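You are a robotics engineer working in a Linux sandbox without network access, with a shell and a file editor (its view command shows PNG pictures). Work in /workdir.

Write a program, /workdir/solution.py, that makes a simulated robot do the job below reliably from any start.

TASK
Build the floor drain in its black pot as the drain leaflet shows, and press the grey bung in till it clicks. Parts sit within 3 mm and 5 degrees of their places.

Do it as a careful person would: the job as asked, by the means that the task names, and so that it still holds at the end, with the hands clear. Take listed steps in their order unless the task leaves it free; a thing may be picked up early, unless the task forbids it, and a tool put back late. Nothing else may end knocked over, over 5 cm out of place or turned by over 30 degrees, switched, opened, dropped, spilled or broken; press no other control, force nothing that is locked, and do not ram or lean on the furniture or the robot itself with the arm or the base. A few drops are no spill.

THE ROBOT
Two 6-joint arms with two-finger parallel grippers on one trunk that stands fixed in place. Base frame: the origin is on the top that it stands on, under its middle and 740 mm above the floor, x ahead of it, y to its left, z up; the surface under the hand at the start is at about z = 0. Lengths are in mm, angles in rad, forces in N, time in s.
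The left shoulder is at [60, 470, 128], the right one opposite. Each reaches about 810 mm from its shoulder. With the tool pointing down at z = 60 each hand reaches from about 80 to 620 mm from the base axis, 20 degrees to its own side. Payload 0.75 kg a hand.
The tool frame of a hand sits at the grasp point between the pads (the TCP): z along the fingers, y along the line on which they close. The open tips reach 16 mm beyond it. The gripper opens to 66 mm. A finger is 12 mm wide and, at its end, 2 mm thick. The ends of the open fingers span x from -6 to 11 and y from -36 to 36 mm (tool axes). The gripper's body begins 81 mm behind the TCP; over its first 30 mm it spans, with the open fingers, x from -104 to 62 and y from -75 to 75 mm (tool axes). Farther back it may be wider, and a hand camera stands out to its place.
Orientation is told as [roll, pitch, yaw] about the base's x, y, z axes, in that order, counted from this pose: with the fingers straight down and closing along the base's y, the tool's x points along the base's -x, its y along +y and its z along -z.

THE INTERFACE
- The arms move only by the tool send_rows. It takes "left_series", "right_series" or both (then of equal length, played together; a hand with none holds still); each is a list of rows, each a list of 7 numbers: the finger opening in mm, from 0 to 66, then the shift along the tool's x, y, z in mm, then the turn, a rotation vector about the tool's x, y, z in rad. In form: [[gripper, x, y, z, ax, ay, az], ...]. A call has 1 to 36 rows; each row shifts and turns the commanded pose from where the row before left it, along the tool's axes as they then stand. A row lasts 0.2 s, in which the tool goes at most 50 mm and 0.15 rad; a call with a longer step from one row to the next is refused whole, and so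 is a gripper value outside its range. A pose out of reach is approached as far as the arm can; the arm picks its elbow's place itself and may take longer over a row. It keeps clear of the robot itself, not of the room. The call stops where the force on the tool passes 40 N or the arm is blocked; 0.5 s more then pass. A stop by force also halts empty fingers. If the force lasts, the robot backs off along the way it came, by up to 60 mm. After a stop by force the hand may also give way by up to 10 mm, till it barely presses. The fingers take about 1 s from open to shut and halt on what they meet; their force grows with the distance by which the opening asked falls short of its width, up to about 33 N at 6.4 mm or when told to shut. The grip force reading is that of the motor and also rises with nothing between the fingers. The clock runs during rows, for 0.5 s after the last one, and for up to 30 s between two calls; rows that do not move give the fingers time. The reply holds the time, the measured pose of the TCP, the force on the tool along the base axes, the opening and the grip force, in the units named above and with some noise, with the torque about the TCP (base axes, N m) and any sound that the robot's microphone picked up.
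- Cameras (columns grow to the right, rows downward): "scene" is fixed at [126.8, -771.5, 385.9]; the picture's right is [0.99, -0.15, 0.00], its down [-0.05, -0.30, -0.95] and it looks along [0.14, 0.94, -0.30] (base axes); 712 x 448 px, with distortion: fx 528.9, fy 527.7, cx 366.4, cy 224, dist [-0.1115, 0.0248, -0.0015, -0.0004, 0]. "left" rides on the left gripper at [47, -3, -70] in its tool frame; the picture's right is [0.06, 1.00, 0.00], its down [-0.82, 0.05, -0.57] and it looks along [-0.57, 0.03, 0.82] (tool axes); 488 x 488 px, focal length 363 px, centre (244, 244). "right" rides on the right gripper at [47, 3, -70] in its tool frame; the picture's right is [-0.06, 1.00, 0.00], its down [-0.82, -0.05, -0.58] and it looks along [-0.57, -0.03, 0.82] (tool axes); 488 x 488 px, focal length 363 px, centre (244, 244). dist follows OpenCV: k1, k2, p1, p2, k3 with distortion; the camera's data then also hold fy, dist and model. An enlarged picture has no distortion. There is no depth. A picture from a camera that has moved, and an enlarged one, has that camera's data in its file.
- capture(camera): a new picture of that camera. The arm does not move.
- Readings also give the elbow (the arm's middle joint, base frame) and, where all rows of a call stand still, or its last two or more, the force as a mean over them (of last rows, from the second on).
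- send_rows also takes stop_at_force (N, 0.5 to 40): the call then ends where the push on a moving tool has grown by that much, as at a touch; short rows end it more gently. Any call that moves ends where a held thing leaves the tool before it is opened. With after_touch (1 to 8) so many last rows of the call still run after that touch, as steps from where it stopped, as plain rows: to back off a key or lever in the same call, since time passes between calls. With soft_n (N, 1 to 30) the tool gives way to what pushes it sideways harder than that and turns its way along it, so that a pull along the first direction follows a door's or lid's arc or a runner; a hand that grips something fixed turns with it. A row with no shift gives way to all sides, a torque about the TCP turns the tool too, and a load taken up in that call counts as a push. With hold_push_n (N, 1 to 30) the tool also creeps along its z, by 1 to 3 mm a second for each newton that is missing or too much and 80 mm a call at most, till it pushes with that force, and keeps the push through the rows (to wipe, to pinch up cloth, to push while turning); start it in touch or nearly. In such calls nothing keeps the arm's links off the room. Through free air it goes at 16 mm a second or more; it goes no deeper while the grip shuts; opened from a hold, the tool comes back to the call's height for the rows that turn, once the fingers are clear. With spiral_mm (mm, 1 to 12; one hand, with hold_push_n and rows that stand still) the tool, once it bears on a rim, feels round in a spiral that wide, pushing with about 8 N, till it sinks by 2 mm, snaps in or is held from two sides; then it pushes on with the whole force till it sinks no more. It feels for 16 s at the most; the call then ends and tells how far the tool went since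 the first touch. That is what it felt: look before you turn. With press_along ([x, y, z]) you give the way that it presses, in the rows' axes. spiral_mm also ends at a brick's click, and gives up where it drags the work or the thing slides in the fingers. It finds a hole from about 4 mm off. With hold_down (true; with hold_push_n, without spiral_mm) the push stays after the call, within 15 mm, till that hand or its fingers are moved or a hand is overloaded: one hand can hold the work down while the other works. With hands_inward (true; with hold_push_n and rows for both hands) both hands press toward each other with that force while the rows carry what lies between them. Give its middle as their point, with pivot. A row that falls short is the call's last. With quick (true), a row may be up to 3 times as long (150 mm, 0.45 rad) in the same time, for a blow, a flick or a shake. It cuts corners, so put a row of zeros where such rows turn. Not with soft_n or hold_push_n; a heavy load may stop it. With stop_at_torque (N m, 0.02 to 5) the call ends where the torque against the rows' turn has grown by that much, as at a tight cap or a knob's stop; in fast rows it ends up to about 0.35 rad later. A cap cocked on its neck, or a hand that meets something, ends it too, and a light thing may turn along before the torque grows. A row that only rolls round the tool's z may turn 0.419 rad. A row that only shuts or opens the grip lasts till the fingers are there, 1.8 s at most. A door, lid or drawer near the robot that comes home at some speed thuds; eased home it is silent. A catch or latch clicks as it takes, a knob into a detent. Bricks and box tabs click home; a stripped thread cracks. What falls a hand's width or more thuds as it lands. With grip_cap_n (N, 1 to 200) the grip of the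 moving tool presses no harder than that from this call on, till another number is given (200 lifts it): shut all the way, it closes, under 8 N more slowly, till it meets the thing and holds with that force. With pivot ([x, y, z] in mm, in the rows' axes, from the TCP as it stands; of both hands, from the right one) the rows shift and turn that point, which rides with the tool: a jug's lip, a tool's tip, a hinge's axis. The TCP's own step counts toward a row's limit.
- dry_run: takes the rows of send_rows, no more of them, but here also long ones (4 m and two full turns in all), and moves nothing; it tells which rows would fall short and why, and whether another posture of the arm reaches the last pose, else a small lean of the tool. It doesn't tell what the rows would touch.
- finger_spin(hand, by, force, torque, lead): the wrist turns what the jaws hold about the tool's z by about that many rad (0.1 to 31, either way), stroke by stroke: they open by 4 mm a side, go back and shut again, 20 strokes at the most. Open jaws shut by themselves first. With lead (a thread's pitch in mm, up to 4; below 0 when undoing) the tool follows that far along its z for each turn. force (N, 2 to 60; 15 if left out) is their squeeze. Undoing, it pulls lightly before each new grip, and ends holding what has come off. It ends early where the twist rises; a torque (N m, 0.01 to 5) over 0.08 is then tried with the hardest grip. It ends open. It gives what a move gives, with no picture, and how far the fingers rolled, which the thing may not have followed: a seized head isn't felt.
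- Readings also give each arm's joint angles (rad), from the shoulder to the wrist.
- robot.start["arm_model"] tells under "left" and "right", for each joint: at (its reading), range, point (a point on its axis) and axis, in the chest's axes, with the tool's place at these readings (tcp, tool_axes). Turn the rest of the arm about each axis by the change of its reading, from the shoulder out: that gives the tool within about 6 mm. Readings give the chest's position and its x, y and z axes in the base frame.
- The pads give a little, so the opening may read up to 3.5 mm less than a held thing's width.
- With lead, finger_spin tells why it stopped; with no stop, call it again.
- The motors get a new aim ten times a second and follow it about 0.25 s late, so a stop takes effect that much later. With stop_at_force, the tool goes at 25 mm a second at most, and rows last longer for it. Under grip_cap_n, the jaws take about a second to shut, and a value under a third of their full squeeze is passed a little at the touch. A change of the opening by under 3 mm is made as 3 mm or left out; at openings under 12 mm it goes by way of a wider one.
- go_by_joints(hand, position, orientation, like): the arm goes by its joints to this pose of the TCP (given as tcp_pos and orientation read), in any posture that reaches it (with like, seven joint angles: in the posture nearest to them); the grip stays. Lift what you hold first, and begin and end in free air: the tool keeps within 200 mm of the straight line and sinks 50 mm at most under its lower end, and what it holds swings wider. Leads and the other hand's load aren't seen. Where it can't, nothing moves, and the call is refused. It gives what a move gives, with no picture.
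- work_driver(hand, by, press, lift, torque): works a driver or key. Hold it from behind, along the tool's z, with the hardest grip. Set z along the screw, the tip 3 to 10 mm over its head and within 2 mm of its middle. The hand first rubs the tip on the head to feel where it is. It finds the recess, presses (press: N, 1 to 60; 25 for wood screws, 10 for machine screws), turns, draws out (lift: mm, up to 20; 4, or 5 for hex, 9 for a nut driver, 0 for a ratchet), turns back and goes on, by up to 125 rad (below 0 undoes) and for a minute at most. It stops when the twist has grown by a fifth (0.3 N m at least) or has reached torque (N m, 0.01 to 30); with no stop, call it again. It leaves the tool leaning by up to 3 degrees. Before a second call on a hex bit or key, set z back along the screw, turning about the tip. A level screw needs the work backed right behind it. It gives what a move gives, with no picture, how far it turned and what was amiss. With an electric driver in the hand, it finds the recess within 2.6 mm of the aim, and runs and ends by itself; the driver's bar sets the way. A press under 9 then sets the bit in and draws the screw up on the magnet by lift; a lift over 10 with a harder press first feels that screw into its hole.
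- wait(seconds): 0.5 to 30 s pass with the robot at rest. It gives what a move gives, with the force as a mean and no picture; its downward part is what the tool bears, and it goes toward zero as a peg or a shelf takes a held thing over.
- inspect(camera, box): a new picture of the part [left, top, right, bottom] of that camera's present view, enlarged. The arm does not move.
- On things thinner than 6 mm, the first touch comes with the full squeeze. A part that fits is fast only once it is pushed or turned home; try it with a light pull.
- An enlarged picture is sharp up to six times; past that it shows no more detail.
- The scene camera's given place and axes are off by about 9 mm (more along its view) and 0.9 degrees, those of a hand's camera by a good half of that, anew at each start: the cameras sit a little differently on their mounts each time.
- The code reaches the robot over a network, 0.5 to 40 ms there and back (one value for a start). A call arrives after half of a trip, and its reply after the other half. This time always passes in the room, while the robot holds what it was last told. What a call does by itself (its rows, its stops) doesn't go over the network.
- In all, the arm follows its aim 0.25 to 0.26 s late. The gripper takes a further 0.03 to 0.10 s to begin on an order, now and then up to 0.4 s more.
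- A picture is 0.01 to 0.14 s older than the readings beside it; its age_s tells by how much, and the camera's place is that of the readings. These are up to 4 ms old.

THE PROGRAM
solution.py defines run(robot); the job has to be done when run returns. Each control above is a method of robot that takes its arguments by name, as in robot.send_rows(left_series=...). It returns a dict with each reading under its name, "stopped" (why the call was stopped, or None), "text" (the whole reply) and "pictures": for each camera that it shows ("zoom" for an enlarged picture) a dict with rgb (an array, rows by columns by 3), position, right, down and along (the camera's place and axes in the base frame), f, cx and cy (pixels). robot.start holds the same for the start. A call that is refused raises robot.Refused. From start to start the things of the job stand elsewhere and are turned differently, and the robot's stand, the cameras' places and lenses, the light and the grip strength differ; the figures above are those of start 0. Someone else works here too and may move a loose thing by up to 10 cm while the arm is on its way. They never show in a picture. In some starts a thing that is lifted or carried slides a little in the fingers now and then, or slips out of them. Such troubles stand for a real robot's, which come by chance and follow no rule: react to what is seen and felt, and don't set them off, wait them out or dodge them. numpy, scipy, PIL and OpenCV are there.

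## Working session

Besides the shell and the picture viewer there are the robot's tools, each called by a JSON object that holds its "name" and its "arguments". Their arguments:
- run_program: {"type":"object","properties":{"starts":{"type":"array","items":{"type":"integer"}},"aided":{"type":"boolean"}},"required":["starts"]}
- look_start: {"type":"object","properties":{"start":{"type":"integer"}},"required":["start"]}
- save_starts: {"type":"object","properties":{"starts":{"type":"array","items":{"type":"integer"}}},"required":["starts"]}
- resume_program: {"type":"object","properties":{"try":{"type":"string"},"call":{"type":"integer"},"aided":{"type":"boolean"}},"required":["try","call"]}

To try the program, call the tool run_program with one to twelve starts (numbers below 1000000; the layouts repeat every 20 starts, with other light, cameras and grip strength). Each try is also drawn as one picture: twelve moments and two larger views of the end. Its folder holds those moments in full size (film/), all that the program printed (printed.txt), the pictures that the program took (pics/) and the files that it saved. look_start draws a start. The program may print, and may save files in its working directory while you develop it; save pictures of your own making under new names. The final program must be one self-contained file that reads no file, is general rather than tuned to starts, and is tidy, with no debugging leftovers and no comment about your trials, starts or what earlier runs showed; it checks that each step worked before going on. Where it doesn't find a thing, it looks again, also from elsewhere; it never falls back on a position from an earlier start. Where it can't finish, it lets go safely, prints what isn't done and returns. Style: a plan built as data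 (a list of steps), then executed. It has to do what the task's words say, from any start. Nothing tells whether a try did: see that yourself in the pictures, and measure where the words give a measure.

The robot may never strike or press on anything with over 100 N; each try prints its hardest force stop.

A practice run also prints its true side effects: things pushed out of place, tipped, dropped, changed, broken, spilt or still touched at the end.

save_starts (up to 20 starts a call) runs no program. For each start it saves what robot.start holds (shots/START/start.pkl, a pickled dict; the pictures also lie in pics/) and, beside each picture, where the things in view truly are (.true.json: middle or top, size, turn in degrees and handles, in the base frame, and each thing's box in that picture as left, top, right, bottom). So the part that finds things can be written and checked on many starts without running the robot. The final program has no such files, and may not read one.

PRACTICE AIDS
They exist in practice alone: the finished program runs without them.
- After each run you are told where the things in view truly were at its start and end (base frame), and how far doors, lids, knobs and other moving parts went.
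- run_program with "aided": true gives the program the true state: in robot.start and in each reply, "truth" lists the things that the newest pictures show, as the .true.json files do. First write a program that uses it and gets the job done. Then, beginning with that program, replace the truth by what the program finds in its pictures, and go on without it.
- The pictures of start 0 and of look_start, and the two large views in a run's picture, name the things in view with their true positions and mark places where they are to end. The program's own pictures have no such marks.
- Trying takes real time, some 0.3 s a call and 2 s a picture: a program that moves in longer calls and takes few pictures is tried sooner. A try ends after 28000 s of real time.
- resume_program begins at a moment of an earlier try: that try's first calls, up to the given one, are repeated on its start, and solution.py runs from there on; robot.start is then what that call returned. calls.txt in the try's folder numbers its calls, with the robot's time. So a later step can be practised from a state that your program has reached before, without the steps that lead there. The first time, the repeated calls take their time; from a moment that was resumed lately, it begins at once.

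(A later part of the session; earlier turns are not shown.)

View /workdir/v/scenes0.png

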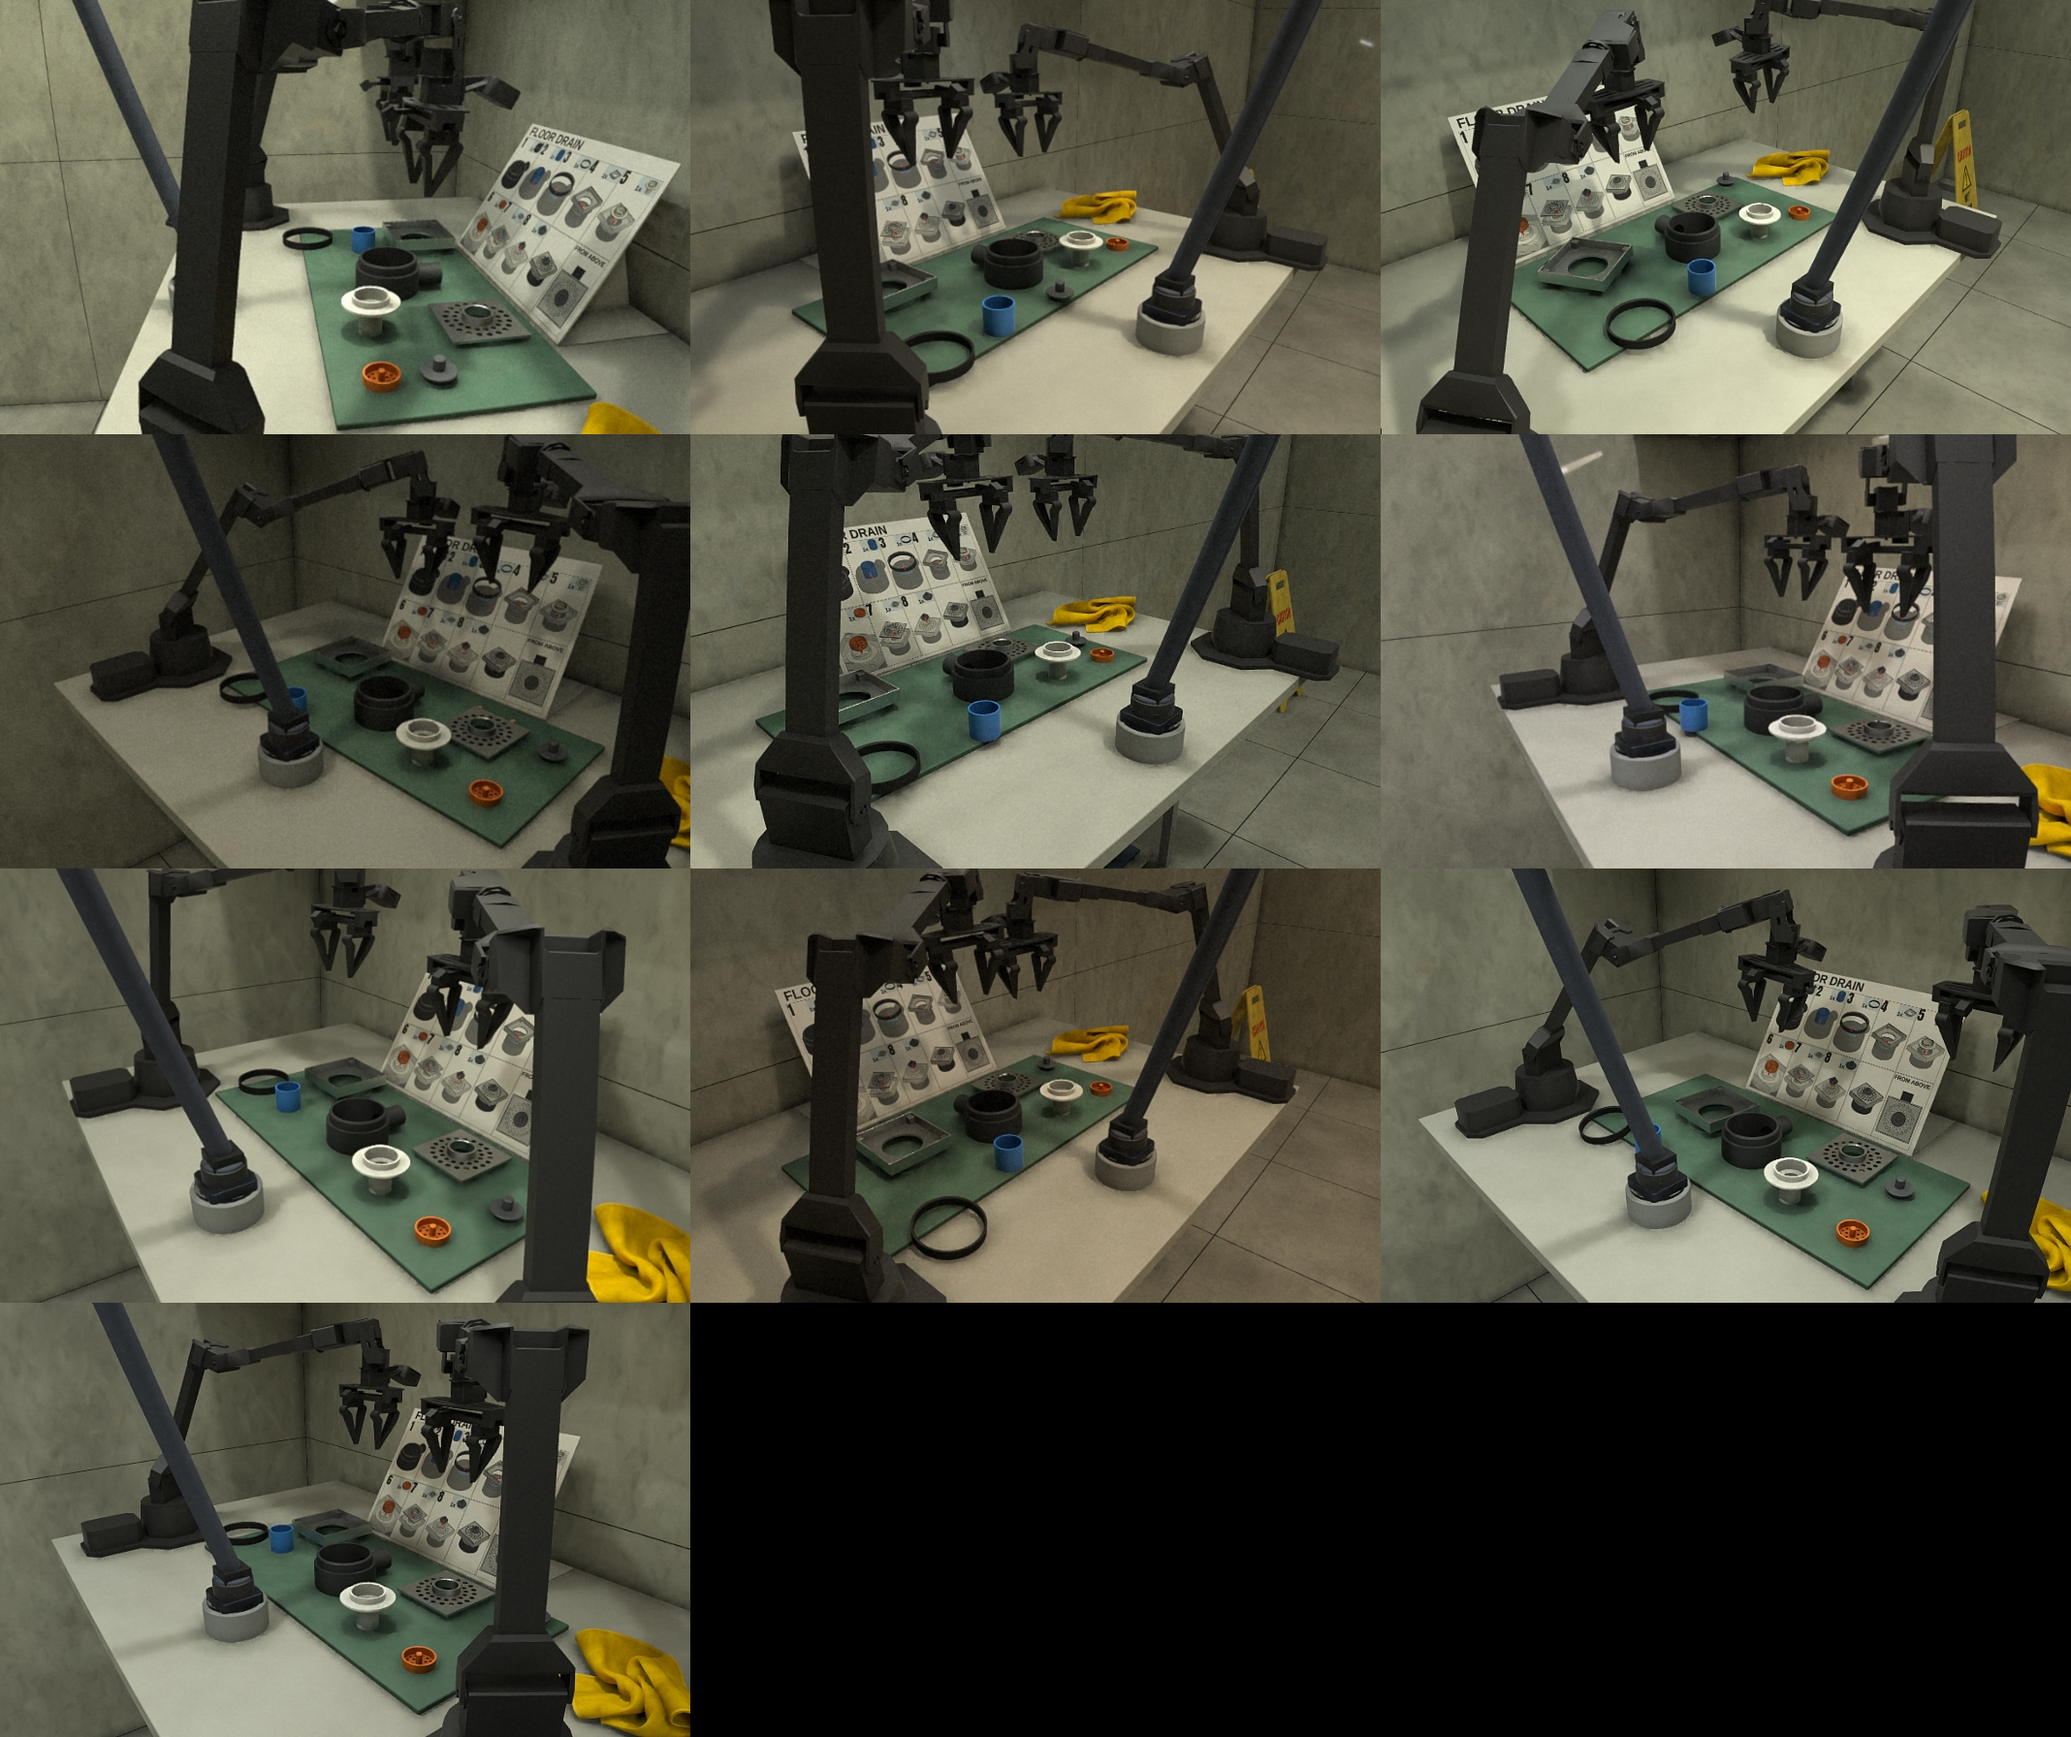

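View /workdir/v/scenes1.png

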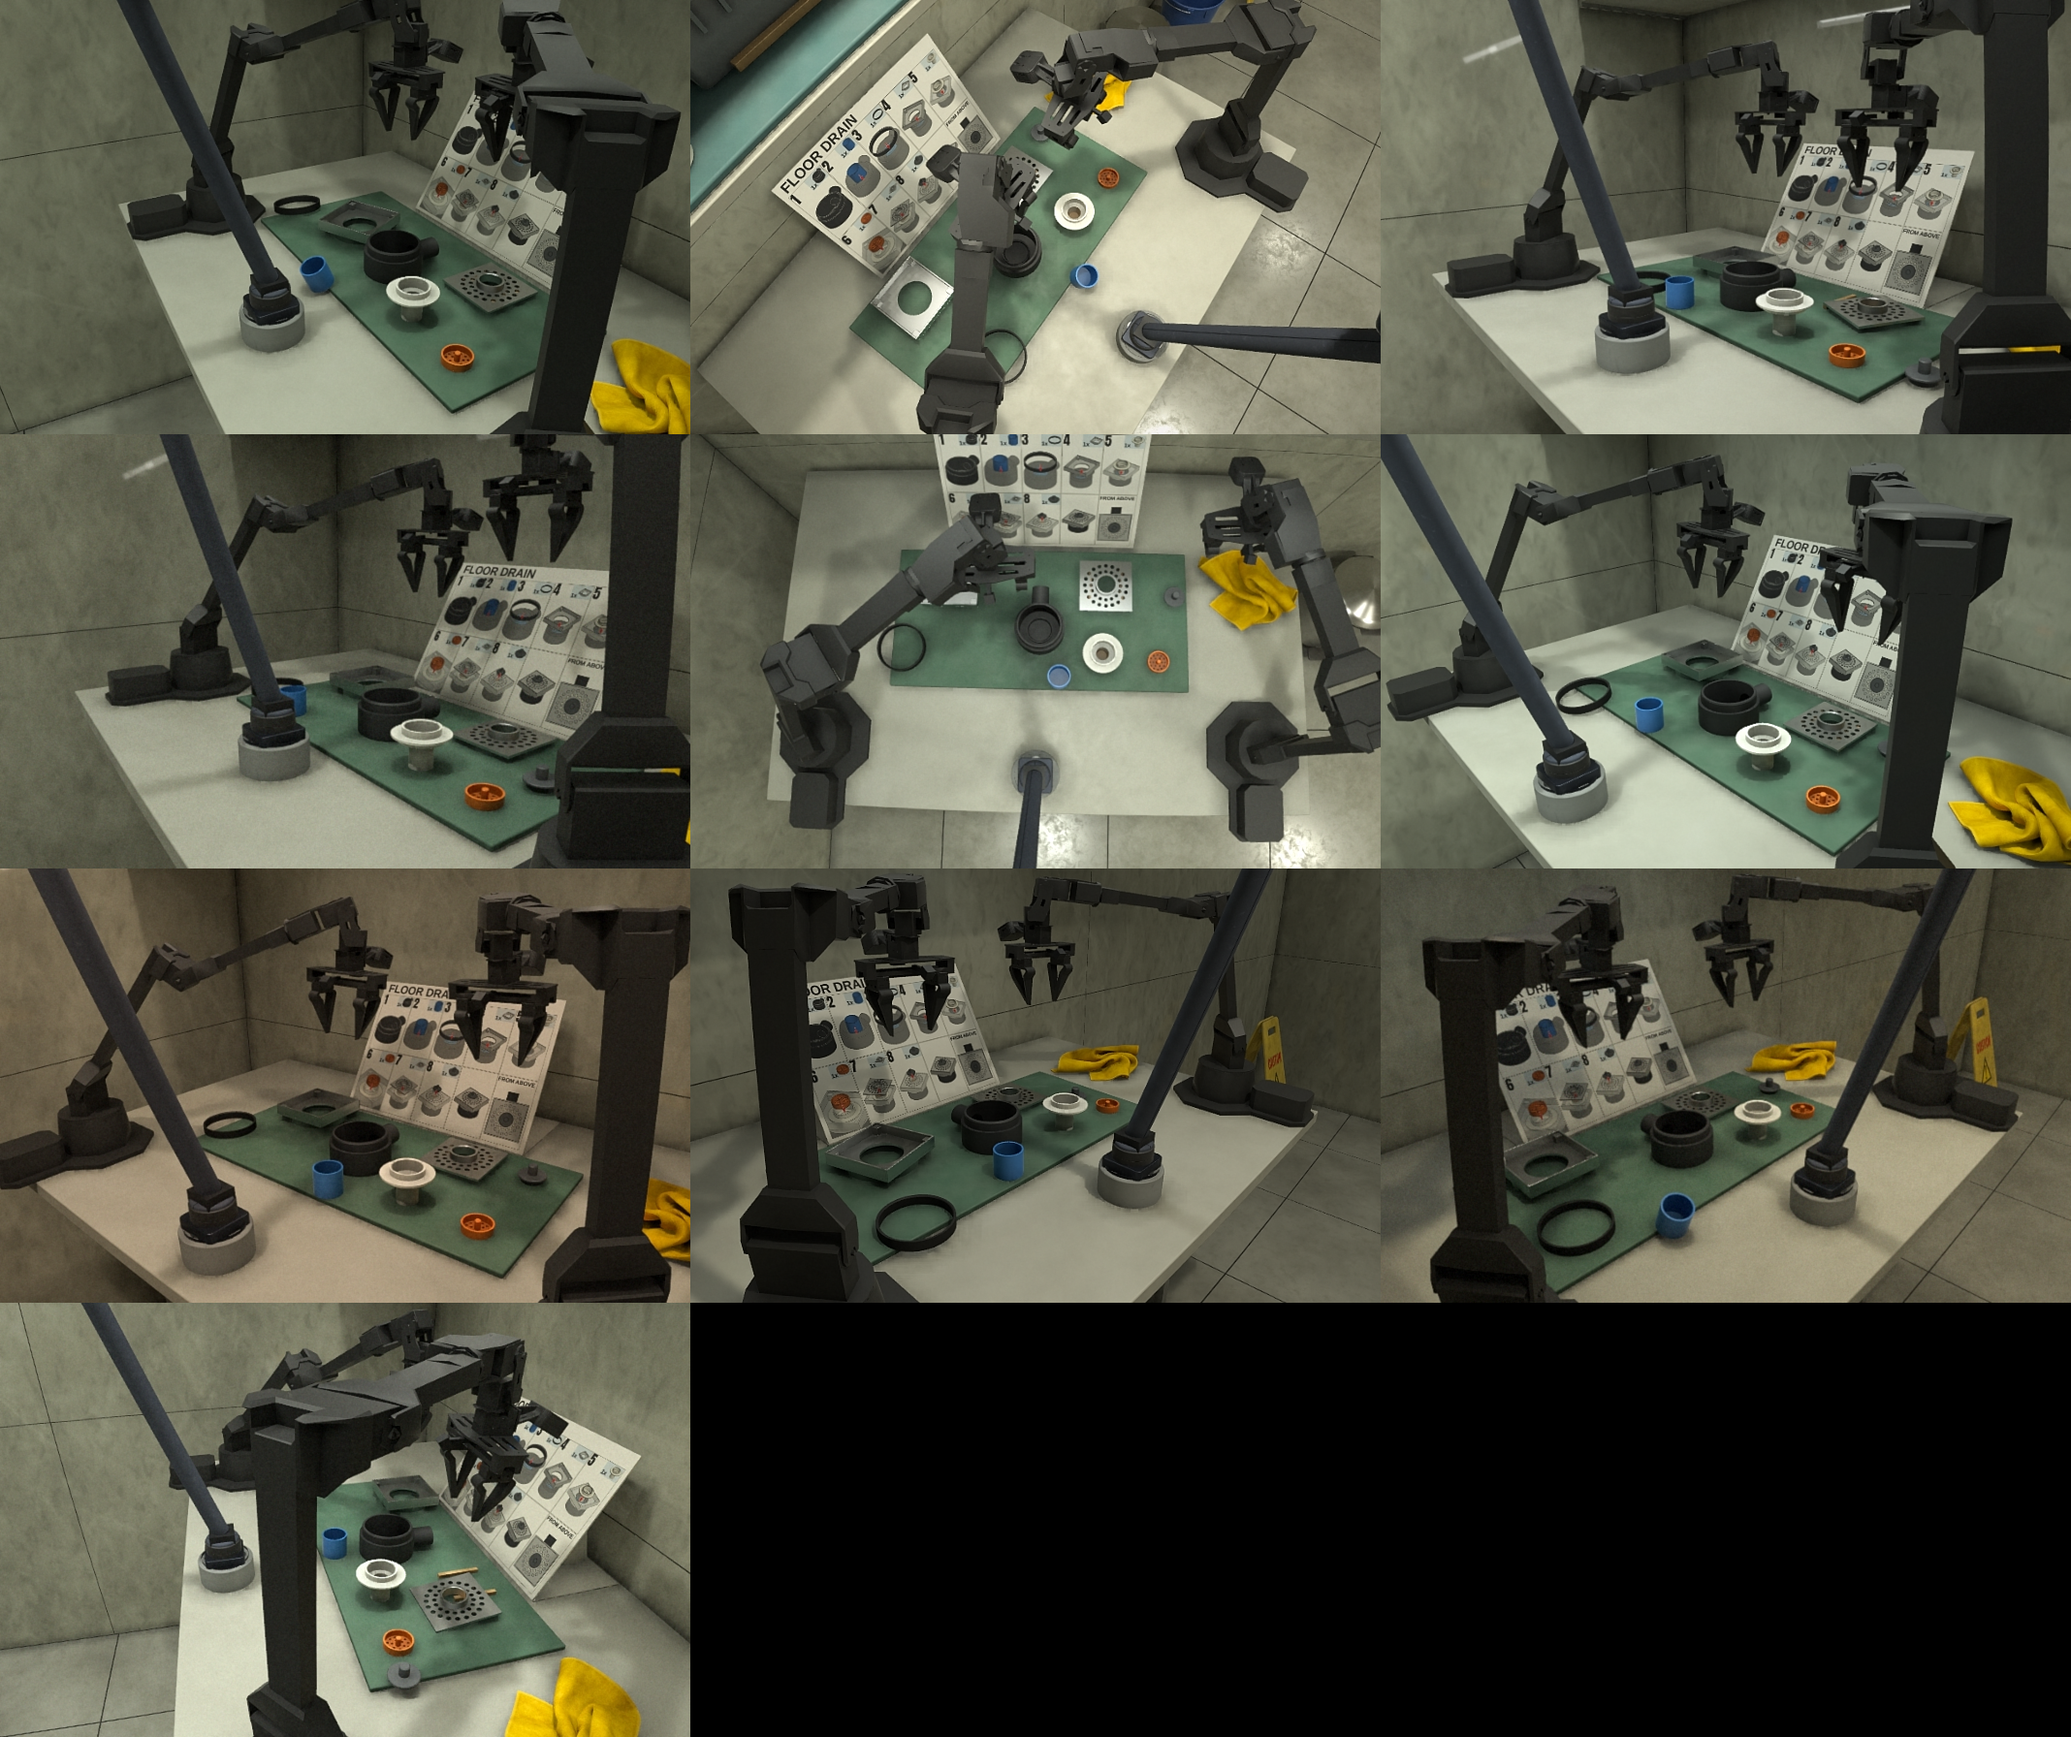

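```bash
cd /workdir; cat > solution.py <<'E'
import numpy as np, pickle
def run(robot):
    s=robot.start
    print(s.get('truth'))
    r=robot.inspect(camera='scene',box=[245,0,480,125])
    print(r['text'])
    print({k:(v.shape if k=='rgb' else v) for k,v in r['pictures']['zoom'].items()})
    r=robot.inspect(camera='scene',box=[320,140,400,235])
    r=robot.inspect(camera='scene',box=[390,120,510,255])
    r=robot.send_rows(left_series=[[66,0,0,0,0,0,0]]*2)
    print(r['text']); print(r.keys()); print(r['pictures'].keys())
    r=robot.capture(camera='left')
    print(r['text']); print(r.keys())
    r=robot.inspect(camera='left',box=[0,240,488,488])
    r=robot.wait(seconds=0.5)
    print(r['text'])
    r=robot.dry_run(left_series=[[66,100,0,0,0,0,0]])
    print(r)
    print([a for a in dir(robot) if not a.startswith('_')])
E
```

```text
(no output)
```

{"name": "run_program", "arguments": {"starts": [14], "aided": true}}

```text
start 14: the program ran to its end; ended at 2 s after 8 calls; force stops 0; side effects: none; picture: runs/003_start14/film.png
truly, at the start (base frame, mm): trap cup middle [205.0, -44.0, 33.0], turned 100.0 degrees; rubber collar middle [265.0, 306.0, 18.0], turned 159.0 degrees; square frame middle [420.0, 200.0, 28.0], turned -90.0 degrees; dip tube middle [255.0, -135.0, 40.0], turned -90.0 degrees; hair basket middle [245.0, -260.0, 19.0], turned -90.0 degrees; steel grate middle [415.0, -145.0, 26.0], turned -90.0 degrees; hose bung middle [393.0, -299.0, 25.0], turned -147.0 degrees; drain pot middle [329.0, 0.0, 40.0], turned -90.0 degrees; drain board middle [340.0, 0.0, 13.0], turned -90.0 degrees; microfibre cloth middle [409.0, -483.0, 20.0], its own corners [[382.0, -383.0, 3.0], [389.0, -523.0, 2.0], [377.0,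 -576.0, 27.0], [500.0, -371.0, 2.0]], 31% lying open; drain leaflet middle [610.0, 0.0, 133.0], turned -90.0 degrees
truly, at the end (base frame, mm): trap cup middle [205.0, -44.0, 33.0], turned 100.0 degrees; rubber collar middle [265.0, 306.0, 18.0], turned 159.0 degrees; square frame middle [420.0, 200.0, 28.0], turned -90.0 degrees; dip tube middle [255.0, -135.0, 40.0], turned -90.0 degrees; hair basket middle [245.0, -260.0, 19.0], turned -90.0 degrees; steel grate middle [415.0, -145.0, 26.0], turned -90.0 degrees; hose bung middle [393.0, -299.0, 25.0], turned -147.0 degrees; drain pot middle [329.0, 0.0, 40.0], turned -90.0 degrees; drain board middle [340.0, 0.0, 13.0], turned -90.0 degrees; microfibre cloth middle [409.0, -483.0, 20.0], its own corners [[382.0, -383.0, 3.0], [389.0, -523.0, 2.0], [377.0, -576.0, 27.0], [500.0, -371.0, 2.0]], 31% lying open; drain leaflet middle [610.0, 0.0, 133.0], turned -90.0 degrees
0.1, -0.7, 0.1]
left_mean force: [0.07, 0.12, -0.19]
left_torque: [-0.05, 0.01, -0.04]
left_gripper_width: 66.0
left_grasp_force: 0.0
left_joint angles: [0.942, 0.511, 0.0, 0.801, -0.002, 1.843, 0.941]
left_elbow: [177.0, 308.7, 359.9]
right_tcp_pos: [420.1, -344.5, 238.7]
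right_orientation: [-0.004, 0.011, -0.005]
right_wrist_force: [-0.7, 0.4, -0.3]
right_mean force: [-1.01, 0.16, -0.39]
right_torque: [0.04, -0.01, -0.02]
right_gripper_width: 66.0
right_grasp_force: 0.0
right_joint angles: [0.337, 0.084, 0.0, 1.433, 0.0, 1.637, 0.34]
right_elbow: [139.8, -442.1, 422.0]
chest position: [0.1, -0.1, 128.1]
chest axes: [[1.0, 0.0, 0.0], [0.0, 1.0, 0.0], [0.0, 0.0, 1.0]]
{'stopped': None, 'text': 'every row is in reach', 'every row is in reach': '', 'truth': [{'name': 'trap cup', 'centre': [205.0, -44.0, 33.0], 'size': [48.0, 48.0, 45.0], 'yaw': 100.0, 'tilt': 0, 'foot_top_z': [10.0, 55.0]}, {'name': 'rubber collar', 'centre': [265.0, 306.0, 18.0], 'size': [107.0, 107.0, 16.0], 'yaw': 159.0, 'tilt': 0, 'foot_top_z': [10.0, 26.0]}, {'name': 'square frame', 'centre': [420.0, 200.0, 28.0], 'size': [124.0, 124.0, 36.0], 'yaw': -90.0, 'tilt': 0, 'foot_top_z': [10.0, 46.0]}, {'name': 'dip tube', 'centre': [255.0, -135.0, 40.0], 'size': [84.0, 84.0, 59.0], 'yaw': -90.0, 'tilt': 0, 'foot_top_z': [10.0, 69.0]}, {'name': 'hair basket', 'centre': [245.0, -260.0, 19.0], 'size': [47.0, 47.0, 18.0], 'yaw': -90.0, 'tilt': 0, 'foot_top_z': [10.0, 28.0]}, {'name': 'steel grate', 'centre': [415.0, -145.0, 26.0], 'size': [117.0, 117.0, 16.0], 'yaw': -90.0, 'tilt': 0, 'foot_top_z': [18.0, 34.0]}, {'name': 'hose bung', 'centre': [393.0, -299.0, 25.0], 'size': [48.0, 48.0, 30.0], 'yaw': -147.0, 'tilt': 0, 'foot_top_z': [10.0, 40.0]}, {'name': 'drain pot', 'centre': [329.0, 0.0, 40.0], 'size': [108.0, 146.0, 60.0], 'yaw': -90.0, 'tilt': 0, 'foot_top_z': [10.0, 70.0]}, {'name': 'drain board', 'centre': [340.0, 0.0, 13.0], 'size': [660.0, 320.0, 26.0], 'yaw': -90.0, 'tilt': 0, 'foot_top_z': [0.0, 26.0]}, {'name': 'microfibre cloth', 'centre': [409.0, -483.0, 20.0], 'corners':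 [[322.0, -452.0, 11.0], [406.0, -581.0, 31.0], [506.0, -443.0, 31.0], [468.0, -360.0, 17.0]], 'top_z': 56.0, 'own_corners': [[382.0, -383.0, 3.0], [389.0, -523.0, 2.0], [377.0, -576.0, 27.0], [500.0, -371.0, 2.0]], 'lies_open': 0.31}, {'name': 'drain leaflet', 'centre': [610.0, 0.0, 133.0], 'size': [420.0, 193.0, 265.0], 'yaw': -90.0, 'tilt': 0, 'foot_top_z': [0.0, 265.0]}], 'pictures': {}}
['Refused', 'start']
```

```bash
cd /workdir; ls -R runs/003_start14 | head -50; cat runs/003_start14/calls.txt; cut -c1-400 runs/003_start14/printed.txt | head -70
```

```text
runs/003_start14:
calls.txt
film
film.png
pics
printed.txt
solution.py

runs/003_start14/film:
00_0s.png
01_0s.png
02_0s.png
03_0s.png
04_0s.png
05_0s.png
06_2s.png
07_2s.png
08_2s.png
09_2s.png
10_2s.png
11_2s.png

runs/003_start14/pics:
000_left.json
000_left.png
000_right.json
000_right.png
000_scene.json
000_scene.png
001_zoom.json
001_zoom.png
002_zoom.json
002_zoom.png
003_zoom.json
003_zoom.png
005_left.json
005_left.png
006_zoom.json
006_zoom.png
1 0.0 s inspect
2 0.1 s inspect
3 0.1 s inspect
4 1.0 s send_rows
5 1.0 s capture
6 1.1 s inspect
7 2.1 s wait
8 2.1 s dry_run
[{'name': 'trap cup', 'centre': [205.0, -44.0, 33.0], 'size': [48.0, 48.0, 45.0], 'yaw': 100.0, 'tilt': 0, 'foot_top_z': [10.0, 55.0]}, {'name': 'rubber collar', 'centre': [265.0, 306.0, 18.0], 'size': [107.0, 107.0, 16.0], 'yaw': 159.0, 'tilt': 0, 'foot_top_z': [10.0, 26.0]}, {'name': 'square frame', 'centre': [420.0, 200.0, 28.0], 'size': [124.0, 124.0, 36.0], 'yaw': -90.0, 'tilt': 0, 'foot_top_
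2.94 times; it has an f, cx and cy of its own
{'position': array([  74.2,  -36. , 1051.9]), 'right': array([ 0.0229, -0.9997,  0.    ]), 'down': array([-0.9831, -0.0225, -0.1814]), 'along': array([ 0.1814,  0.0042, -0.9834]), 'f': 1444.2, 'cx': 367.6, 'cy': 710.9, 'age_s': 0.104, 'rgb': (449, 712, 3)}
clock: 1.0
left_tcp_pos: [346.4, 77.3, 237.2]
left_orientation: [0.014, 0.005, 0.0]
left_wrist_force: [0.1, -0.1, -0.4]
left_mean force: [-0.01, -0.26, -0.04]
left_torque: [-0.03, -0.01, 0.01]
left_gripper_width: 66.0
left_grasp_force: 0.0
left_joint angles: [0.942, 0.511, 0.0, 0.801, -0.002, 1.843, 0.941]
left_elbow: [177.0, 308.7, 359.9]
right_tcp_pos: [420.0, -344.4, 238.7]
right_orientation: [-0.004, 0.011, -0.005]
right_wrist_force: [-1.2, 0.5, -1.0]
right_mean force: [-0.74, -0.11, -0.59]
right_torque: [-0.02, -0.06, 0.0]
right_gripper_width: 66.0
right_grasp_force: 0.0
right_joint angles: [0.337, 0.084, 0.0, 1.433, 0.0, 1.637, 0.34]
right_elbow: [139.8, -442.1, 422.0]
left joints allow a turn about the tool's z of: [3.84, -2.094]
chest position: [0.1, -0.1, 128.1]
chest axes: [[1.0, 0.0, 0.0], [0.0, 1.0, 0.0], [0.0, 0.0, 1.0]]
dict_keys(['stopped', 'text', 'clock', 'left_tcp_pos', 'left_orientation', 'left_wrist_force', 'left_mean force', 'left_torque', 'left_gripper_width', 'left_grasp_force', 'left_joint angles', 'left_elbow', 'right_tcp_pos', 'right_orientation', 'right_wrist_force', 'right_mean force', 'right_torque', 'right_gripper_width', 'right_grasp_force', 'right_joint angles', 'right_elbow', "left joints allow
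dict_keys([])
taken
dict_keys(['stopped', 'text', 'taken', 'truth', 'pictures'])
clock: 2.1
left_tcp_pos: [346.3, 77.3, 237.2]
left_orientation: [0.014, 0.005, 0.0]
left_wrist_force: [0.1, -0.7, 0.1]
left_mean force: [0.07, 0.12, -0.19]
left_torque: [-0.05, 0.01, -0.04]
left_gripper_width: 66.0
left_grasp_force: 0.0
left_joint angles: [0.942, 0.511, 0.0, 0.801, -0.002, 1.843, 0.941]
left_elbow: [177.0, 308.7, 359.9]
right_tcp_pos: [420.1, -344.5, 238.7]
right_orientation: [-0.004, 0.011, -0.005]
right_wrist_force: [-0.7, 0.4, -0.3]
right_mean force: [-1.01, 0.16, -0.39]
right_torque: [0.04, -0.01, -0.02]
right_gripper_width: 66.0
right_grasp_force: 0.0
right_joint angles: [0.337, 0.084, 0.0, 1.433, 0.0, 1.637, 0.34]
right_elbow: [139.8, -442.1, 422.0]
chest position: [0.1, -0.1, 128.1]
chest axes: [[1.0, 0.0, 0.0], [0.0, 1.0, 0.0], [0.0, 0.0, 1.0]]
{'stopped': None, 'text': 'every row is in reach', 'every row is in reach': '', 'truth': [{'name': 'trap cup', 'centre': [205.0, -44.0, 33.0], 'size': [48.0, 48.0, 45.0], 'yaw': 100.0, 'tilt': 0, 'foot_top_z': [10.0, 55.0]}, {'name': 'rubber collar', 'centre': [265.0, 306.0, 18.0], 'size': [107.0, 107.0, 16.0], 'yaw': 159.0, 'tilt': 0, 'foot_top_z': [10.0, 26.0]}, {'name': 'square frame', 'centre'
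['Refused', 'start']
```

View /workdir/runs/003_start14/pics/001_zoom.png

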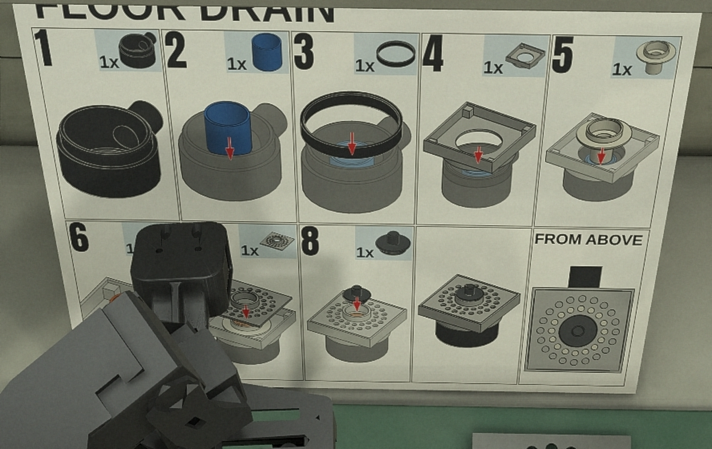

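View /workdir/runs/003_start14/pics/002_zoom.png

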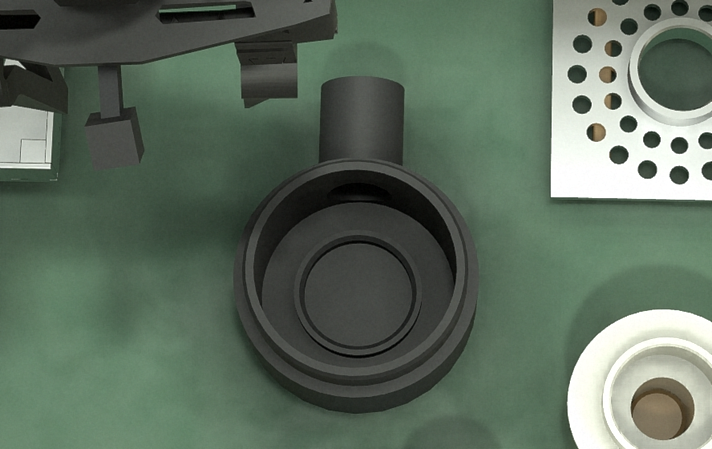

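View /workdir/runs/003_start14/pics/006_zoom.png

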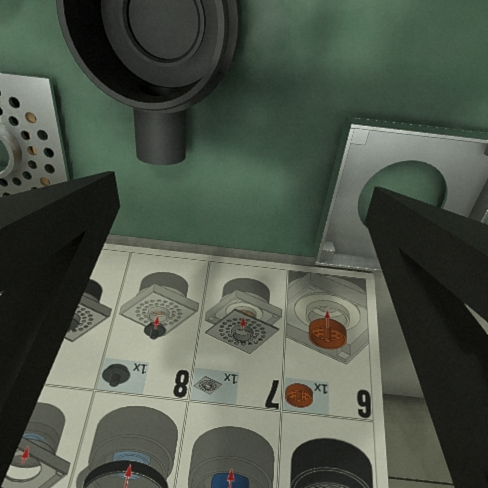

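View /workdir/runs/003_start14/film.png

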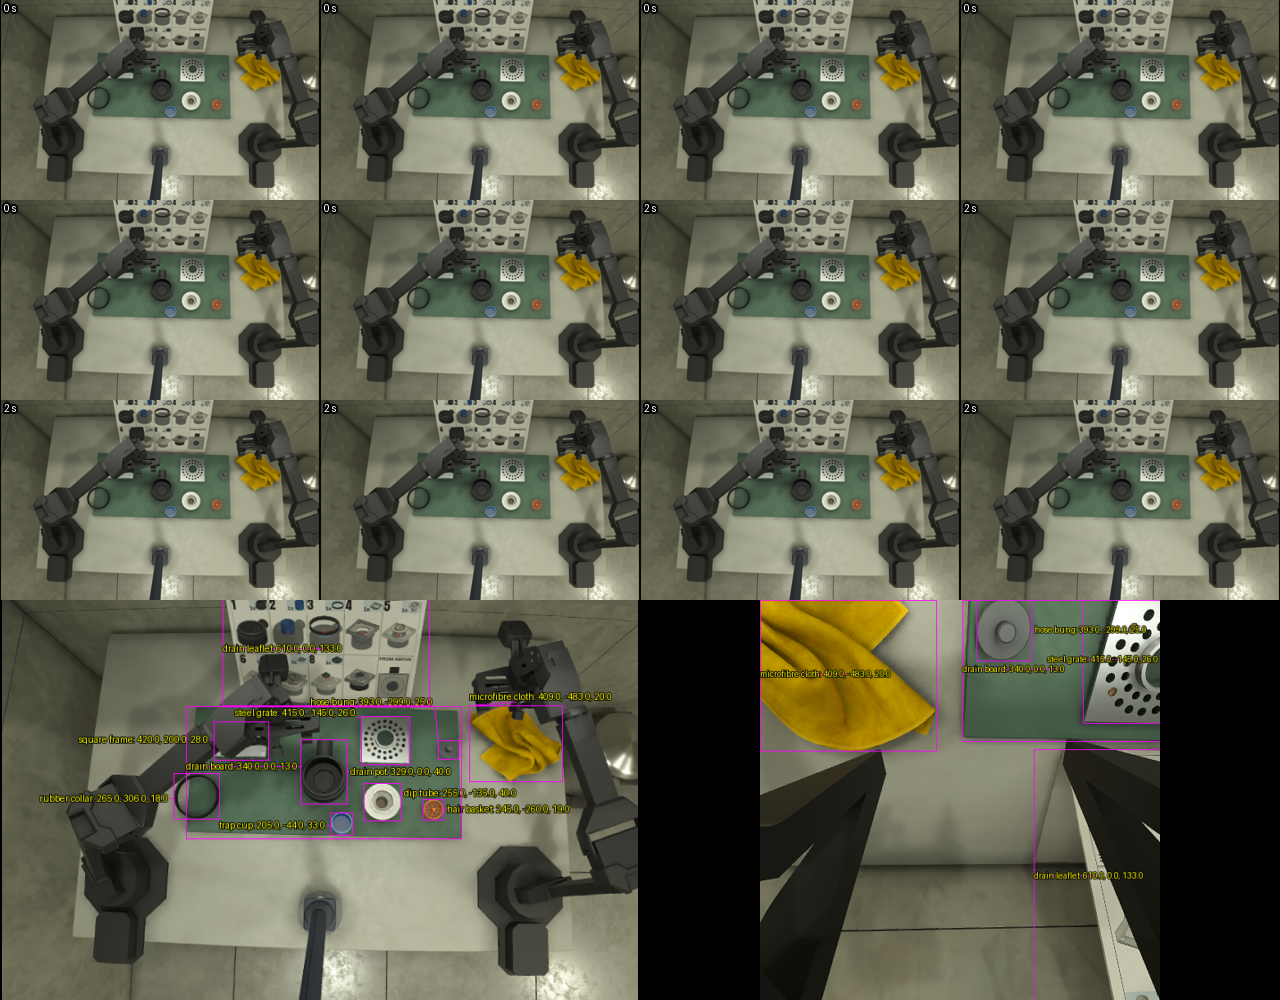

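```bash
cd /workdir; mkdir -p dev; cat > dev/base.py <<'E'
import numpy as np, pickle, cv2
from scipy.spatial.transform import Rotation as Rot
R0=np.diag([-1.,1.,-1.])
def rpyR(o): return Rot.from_euler('xyz',o).as_matrix()@R0
def Rrpy(R): return Rot.from_matrix(R@R0).as_euler('xyz')
class X:
    def __init__(s,robot):
        s.r=robot; s.last=robot.start; s.log=[]; s.g={h:robot.start[h+'_gripper_width'] for h in('left','right')}
        s.g={h:min(66,max(0,v)) for h,v in s.g.items()}
        s.cmd={h:s.pose(h) for h in('left','right')}
    def pose(s,h): return np.array(s.last[h+'_tcp_pos']),rpyR(s.last[h+'_orientation'])
    def rows(s,p0,R0_,p1,R1,g,step=25,rot=0.1):
        rv=Rot.from_matrix(R0_.T@R1).as_rotvec()
        n=int(max(1,np.ceil(np.linalg.norm(p1-p0)/step),np.ceil(np.linalg.norm(rv)/rot)))
        out=[];R=R0_
        for i in range(n):
            out.append([float(g),*map(float,R.T@(p1-p0)/n),*map(float,rv/n)]); R=R@Rot.from_rotvec(rv/n).as_matrix()
        return out
    def send(s,h,rows,**k):
        for i in range(0,len(rows),36):
            s.last=s.r.send_rows(**{h+'_series':rows[i:i+36]},**k)
            if s.last['stopped']: print('STOP',s.last['stopped']); break
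        return s.last
    def go(s,h,p,o,g=None,frm='cmd',step=25,v=True,**k):
        if g is not None: s.g[h]=g
        p=np.array(p,float); R=rpyR(o) if np.ndim(o)==1 else o
        p0,Ra=s.cmd[h] if frm=='cmd' else s.pose(h)
        s.send(h,s.rows(p0,Ra,p,R,s.g[h],step),**k); s.cmd[h]=(p,R)
        pm,Rm=s.pose(h)
        if v: print(h,'go',p,'err',np.round(pm-p,1),np.round(np.degrees(Rot.from_matrix(Rm@R.T).as_rotvec()),2),'F',s.last[h+'_wrist_force'],'t',s.last['clock'])
        return s.last
    def snap(s,cam,tag='',box=None):
        r=s.r.capture(camera=cam) if box is None else s.r.inspect(camera=cam,box=[int(b) for b in box])
        pic=r['pictures'][cam if box is None else 'zoom']
        s.log.append(dict(tag=tag,cam=cam,pic=pic,read={k:v for k,v in s.last.items() if k not in('pictures','text')},truth=r.get('truth'),box=box))
        return pic,r
    def save(s): pickle.dump(s.log,open('log.pkl','wb'))
E
cat dev/base.py > solution.py; cat >> solution.py <<'E'
def run(robot):
    x=X(robot)
    T={t['name']:t for t in robot.start['truth']}
    x.go('left',[250,250,260],[0,0,0]); x.go('right',[250,-250,260],[0,0,0])
    p=robot.start['pictures']['scene']
    for n in ['trap cup','rubber collar','square frame','dip tube','hair basket','steel grate','hose bung','drain pot']:
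        d=np.array(T[n]['centre'])-p['position']
        c=np.array([d@p['right'],d@p['down']])/(d@p['along'])
        c=c*(1-0.11*c@c)*p['f']+[p['cx'],p['cy']]
        c=np.clip(c,[62,39],[650,409])
        x.snap('scene',n,[c[0]-60,c[1]-38,c[0]+60,c[1]+38])
    for h,names in (('left',['trap cup','rubber collar','square frame','drain pot']),('right',['dip tube','hair basket','steel grate','hose bung','drain pot'])):
        for n in names:
            c=np.array(T[n]['centre'])
            if n=='drain pot': c[0]-=19
            z=T[n]['foot_top_z'][1]+(70 if T[n]['size'][0]>100 else 45)
            x.go(h,[c[0],c[1],170],[0,0,0])
            x.go(h,[c[0]-10,c[1],z],[0,0,0])
            x.snap(h,n)
            x.go(h,[c[0],c[1],170],[0,0,0])
        x.go(h,[250,250 if h=='left' else -250,260],[0,0,0])
    x.save()
E
```

```text
(no output)
```

{"name": "run_program", "arguments": {"starts": [0], "aided": true}}

```text
start 0: the program ran to its end; ended at 50 s after 48 calls; force stops 0; side effects: none; picture: runs/004_start0/film.png
truly, at the start (base frame, mm): trap cup middle [303.0, 187.0, 33.0], turned -16.0 degrees; rubber collar middle [194.0, 256.0, 18.0], turned 12.0 degrees; square frame middle [420.0, 200.0, 28.0], turned -90.0 degrees; dip tube middle [255.0, -135.0, 40.0], turned -90.0 degrees; hair basket middle [245.0, -260.0, 19.0], turned -90.0 degrees; steel grate middle [415.0, -145.0, 26.0], turned -90.0 degrees; hose bung middle [317.0, -263.0, 25.0], turned 27.0 degrees; drain pot middle [329.0, 0.0, 40.0], turned -90.0 degrees; drain board middle [340.0, 0.0, 13.0], turned -90.0 degrees; drain leaflet middle [610.0, 0.0, 133.0], turned -90.0 degrees; microfibre cloth middle [409.0, -483.0, 20.0], its own corners [[382.0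, -383.0, 3.0], [389.0, -523.0, 2.0], [377.0, -576.0, 27.0], [500.0, -371.0, 2.0]], 31% lying open
truly, at the end (base frame, mm): trap cup middle [303.0, 187.0, 33.0], turned -16.0 degrees; rubber collar middle [194.0, 256.0, 18.0], turned 12.0 degrees; square frame middle [420.0, 200.0, 28.0], turned -90.0 degrees; dip tube middle [255.0, -135.0, 40.0], turned -90.0 degrees; hair basket middle [245.0, -260.0, 19.0], turned -90.0 degrees; steel grate middle [415.0, -145.0, 26.0], turned -90.0 degrees; hose bung middle [317.0, -263.0, 25.0], turned 27.0 degrees; drain pot middle [329.0, 0.0, 40.0], turned -90.0 degrees; drain board middle [340.0, 0.0, 13.0], turned -90.0 degrees; microfibre cloth middle [409.0, -483.0, 20.0], its own corners [[382.0, -383.0, 3.0], [389.0, -523.0, 2.0], [377.0, -576.0, 27.0], [500.0, -371.0, 2.0]], 31% lying open
  0.2 -11.4] [0.92 0.92 0.11] F [0.3, -0.2, -4.5] t 8.2
left go [194. 256. 170.] err [ 2.1 -0.8 -1.7] [-0.23 -0.23  0.11] F [2.2, -4.9, 0.6] t 10.0
left go [184. 256.  96.] err [ 0.4 -1.2  7.1] [-1.09 -0.8  -0.01] F [-0.4, -0.3, 2.2] t 11.1
left go [194. 256. 170.] err [-3.3  1.7 -6.6] [ 0.69  0.17 -0.  ] F [0.3, -0.6, -3.5] t 12.3
left go [420. 200. 170.] err [-5.1  0.5  3.1] [-0.4  -0.29  0.11] F [-6.0, 3.5, -2.4] t 14.8
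left go [410. 200. 116.] err [ 0.2 -0.7  8.5] [-0.69 -0.69 -0.  ] F [0.9, -0.4, 1.8] t 16.0
left go [420. 200. 170.] err [-3.2  1.3 -3. ] [-0.11  0.23  0.11] F [-4.8, 2.6, -3.8] t 17.2
left go [310.   0. 170.] err [0.3 3.  3.2] [-0.17 -0.29 -0.12] F [-5.2, 10.1, -4.4] t 19.7
left go [300.   0. 140.] err [ 2.   1.  -8.9] [ 1.09  0.34 -0.  ] F [4.2, -9.0, 1.1] t 20.7
left go [310.   0. 170.] err [-2.1  1.9  2.1] [ 0.   -0.23  0.11] F [-6.2, 9.7, -3.7] t 21.6
left go [250. 250. 260.] err [ 2.2 -3.8 -1.6] [ 0.   -0.23  0.11] F [2.9, -5.0, 3.1] t 24.4
right go [ 255. -135.  170.] err [-1.6 -4.8  2.4] [ 0.    0.11 -0.11] F [-3.3, -5.4, -1.7] t 26.1
right go [ 245. -135.  114.] err [2.2 1.3 7.7] [ 0.8  -0.4  -0.11] F [0.6, 1.0, 2.6] t 27.3
right go [ 255. -135.  170.] err [ -1.   -1.7 -11. ] [-1.26  0.8  -0.11] F [-0.1, -0.4, -3.8] t 28.5
right go [ 245. -260.  170.] err [ 1.2  0.9 -1.1] [-0.29  0.29  0.  ] F [2.5, 3.4, 1.8] t 30.2
right go [ 235. -260.   73.] err [1.8 1.  7.8] [ 0.92 -0.69  0.01] F [1.0, 0.1, 3.1] t 31.6
right go [ 245. -260.  170.] err [-0.4 -1.3 -8. ] [-0.69  0.63  0.  ] F [-0.1, 0.1, -3.8] t 32.9
right go [ 415. -145.  170.] err [-3.  -1.8  2.2] [ 0.17 -0.   -0.11] F [-7.1, -5.4, -2.5] t 35.3
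right go [ 405. -145.  104.] err [ 2.3 -0.2  8.7] [ 0.63 -0.52  0.  ] F [2.2, 1.9, 2.3] t 36.4
right go [ 415. -145.  170.] err [-2.1  0.5  0.6] [ 0.17 -0.   -0.11] F [-6.2, -5.9, -3.1] t 37.6
right go [ 317. -263.  170.] err [ 1.3  2.6 -3. ] [-0.29  0.69  0.  ] F [5.0, 3.7, 2.0] t 39.5
right go [ 307. -263.   85.] err [1.8 0.3 7.6] [ 0.8  -0.63  0.  ] F [1.6, -0.2, 3.5] t 40.9
right go [ 317. -263.  170.] err [-2.6 -0.2 -7.9] [-0.63  1.2   0.01] F [0.1, 0.2, -3.3] t 42.3
right go [310.   0. 170.] err [ 0.2 -1.3  4.5] [0.11 0.   0.  ] F [-5.8, -11.2, -4.3] t 45.0
right go [300.   0. 140.] err [  1.9   1.1 -12.7] [-1.49  0.8   0.01] F [6.9, 9.9, 1.6] t 46.0
right go [310.   0. 170.] err [-0.8  0.4  2.6] [ 0.17 -0.11  0.  ] F [-5.7, -11.2, -4.3] t 47.0
right go [ 250. -250.  260.] err [ 2.1  4.2 -0.9] [0. 0. 0.] F [3.1, 4.4, 2.2] t 49.7
```

```bash
cd /workdir; ls runs/004_start0; cat > dev/sheet.py <<'E'
import pickle,sys,numpy as np
from PIL import Image
def sheet(ims,out,cols=3,scale=1.0,gamma=1.0):
    ims=[Image.fromarray((255*(np.asarray(i)/255.)**gamma).astype(np.uint8)) for i in ims]
    w=max(i.width for i in ims);h=max(i.height for i in ims)
    W=Image.new('RGB',(w*cols,h*((len(ims)+cols-1)//cols)))
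    for k,i in enumerate(ims): W.paste(i,((k%cols)*w,(k//cols)*h))
    if scale!=1: W=W.resize((int(W.width*scale),int(W.height*scale)),Image.LANCZOS)
    W.save(out)
E
python3 -c "
import sys;sys.path.insert(0,'dev')
from sheet import *
L=pickle.load(open('runs/004_start0/log.pkl','rb'))
sheet([l['pic']['rgb'] for l in L[:8]],'v/a.png',cols=2,gamma=0.7)
sheet([l['pic']['rgb'] for l in L[8:]],'v/b.png',cols=3,gamma=0.7)
"
```

```text
calls.txt
film
film.png
log.pkl
pics
printed.txt
solution.py
```

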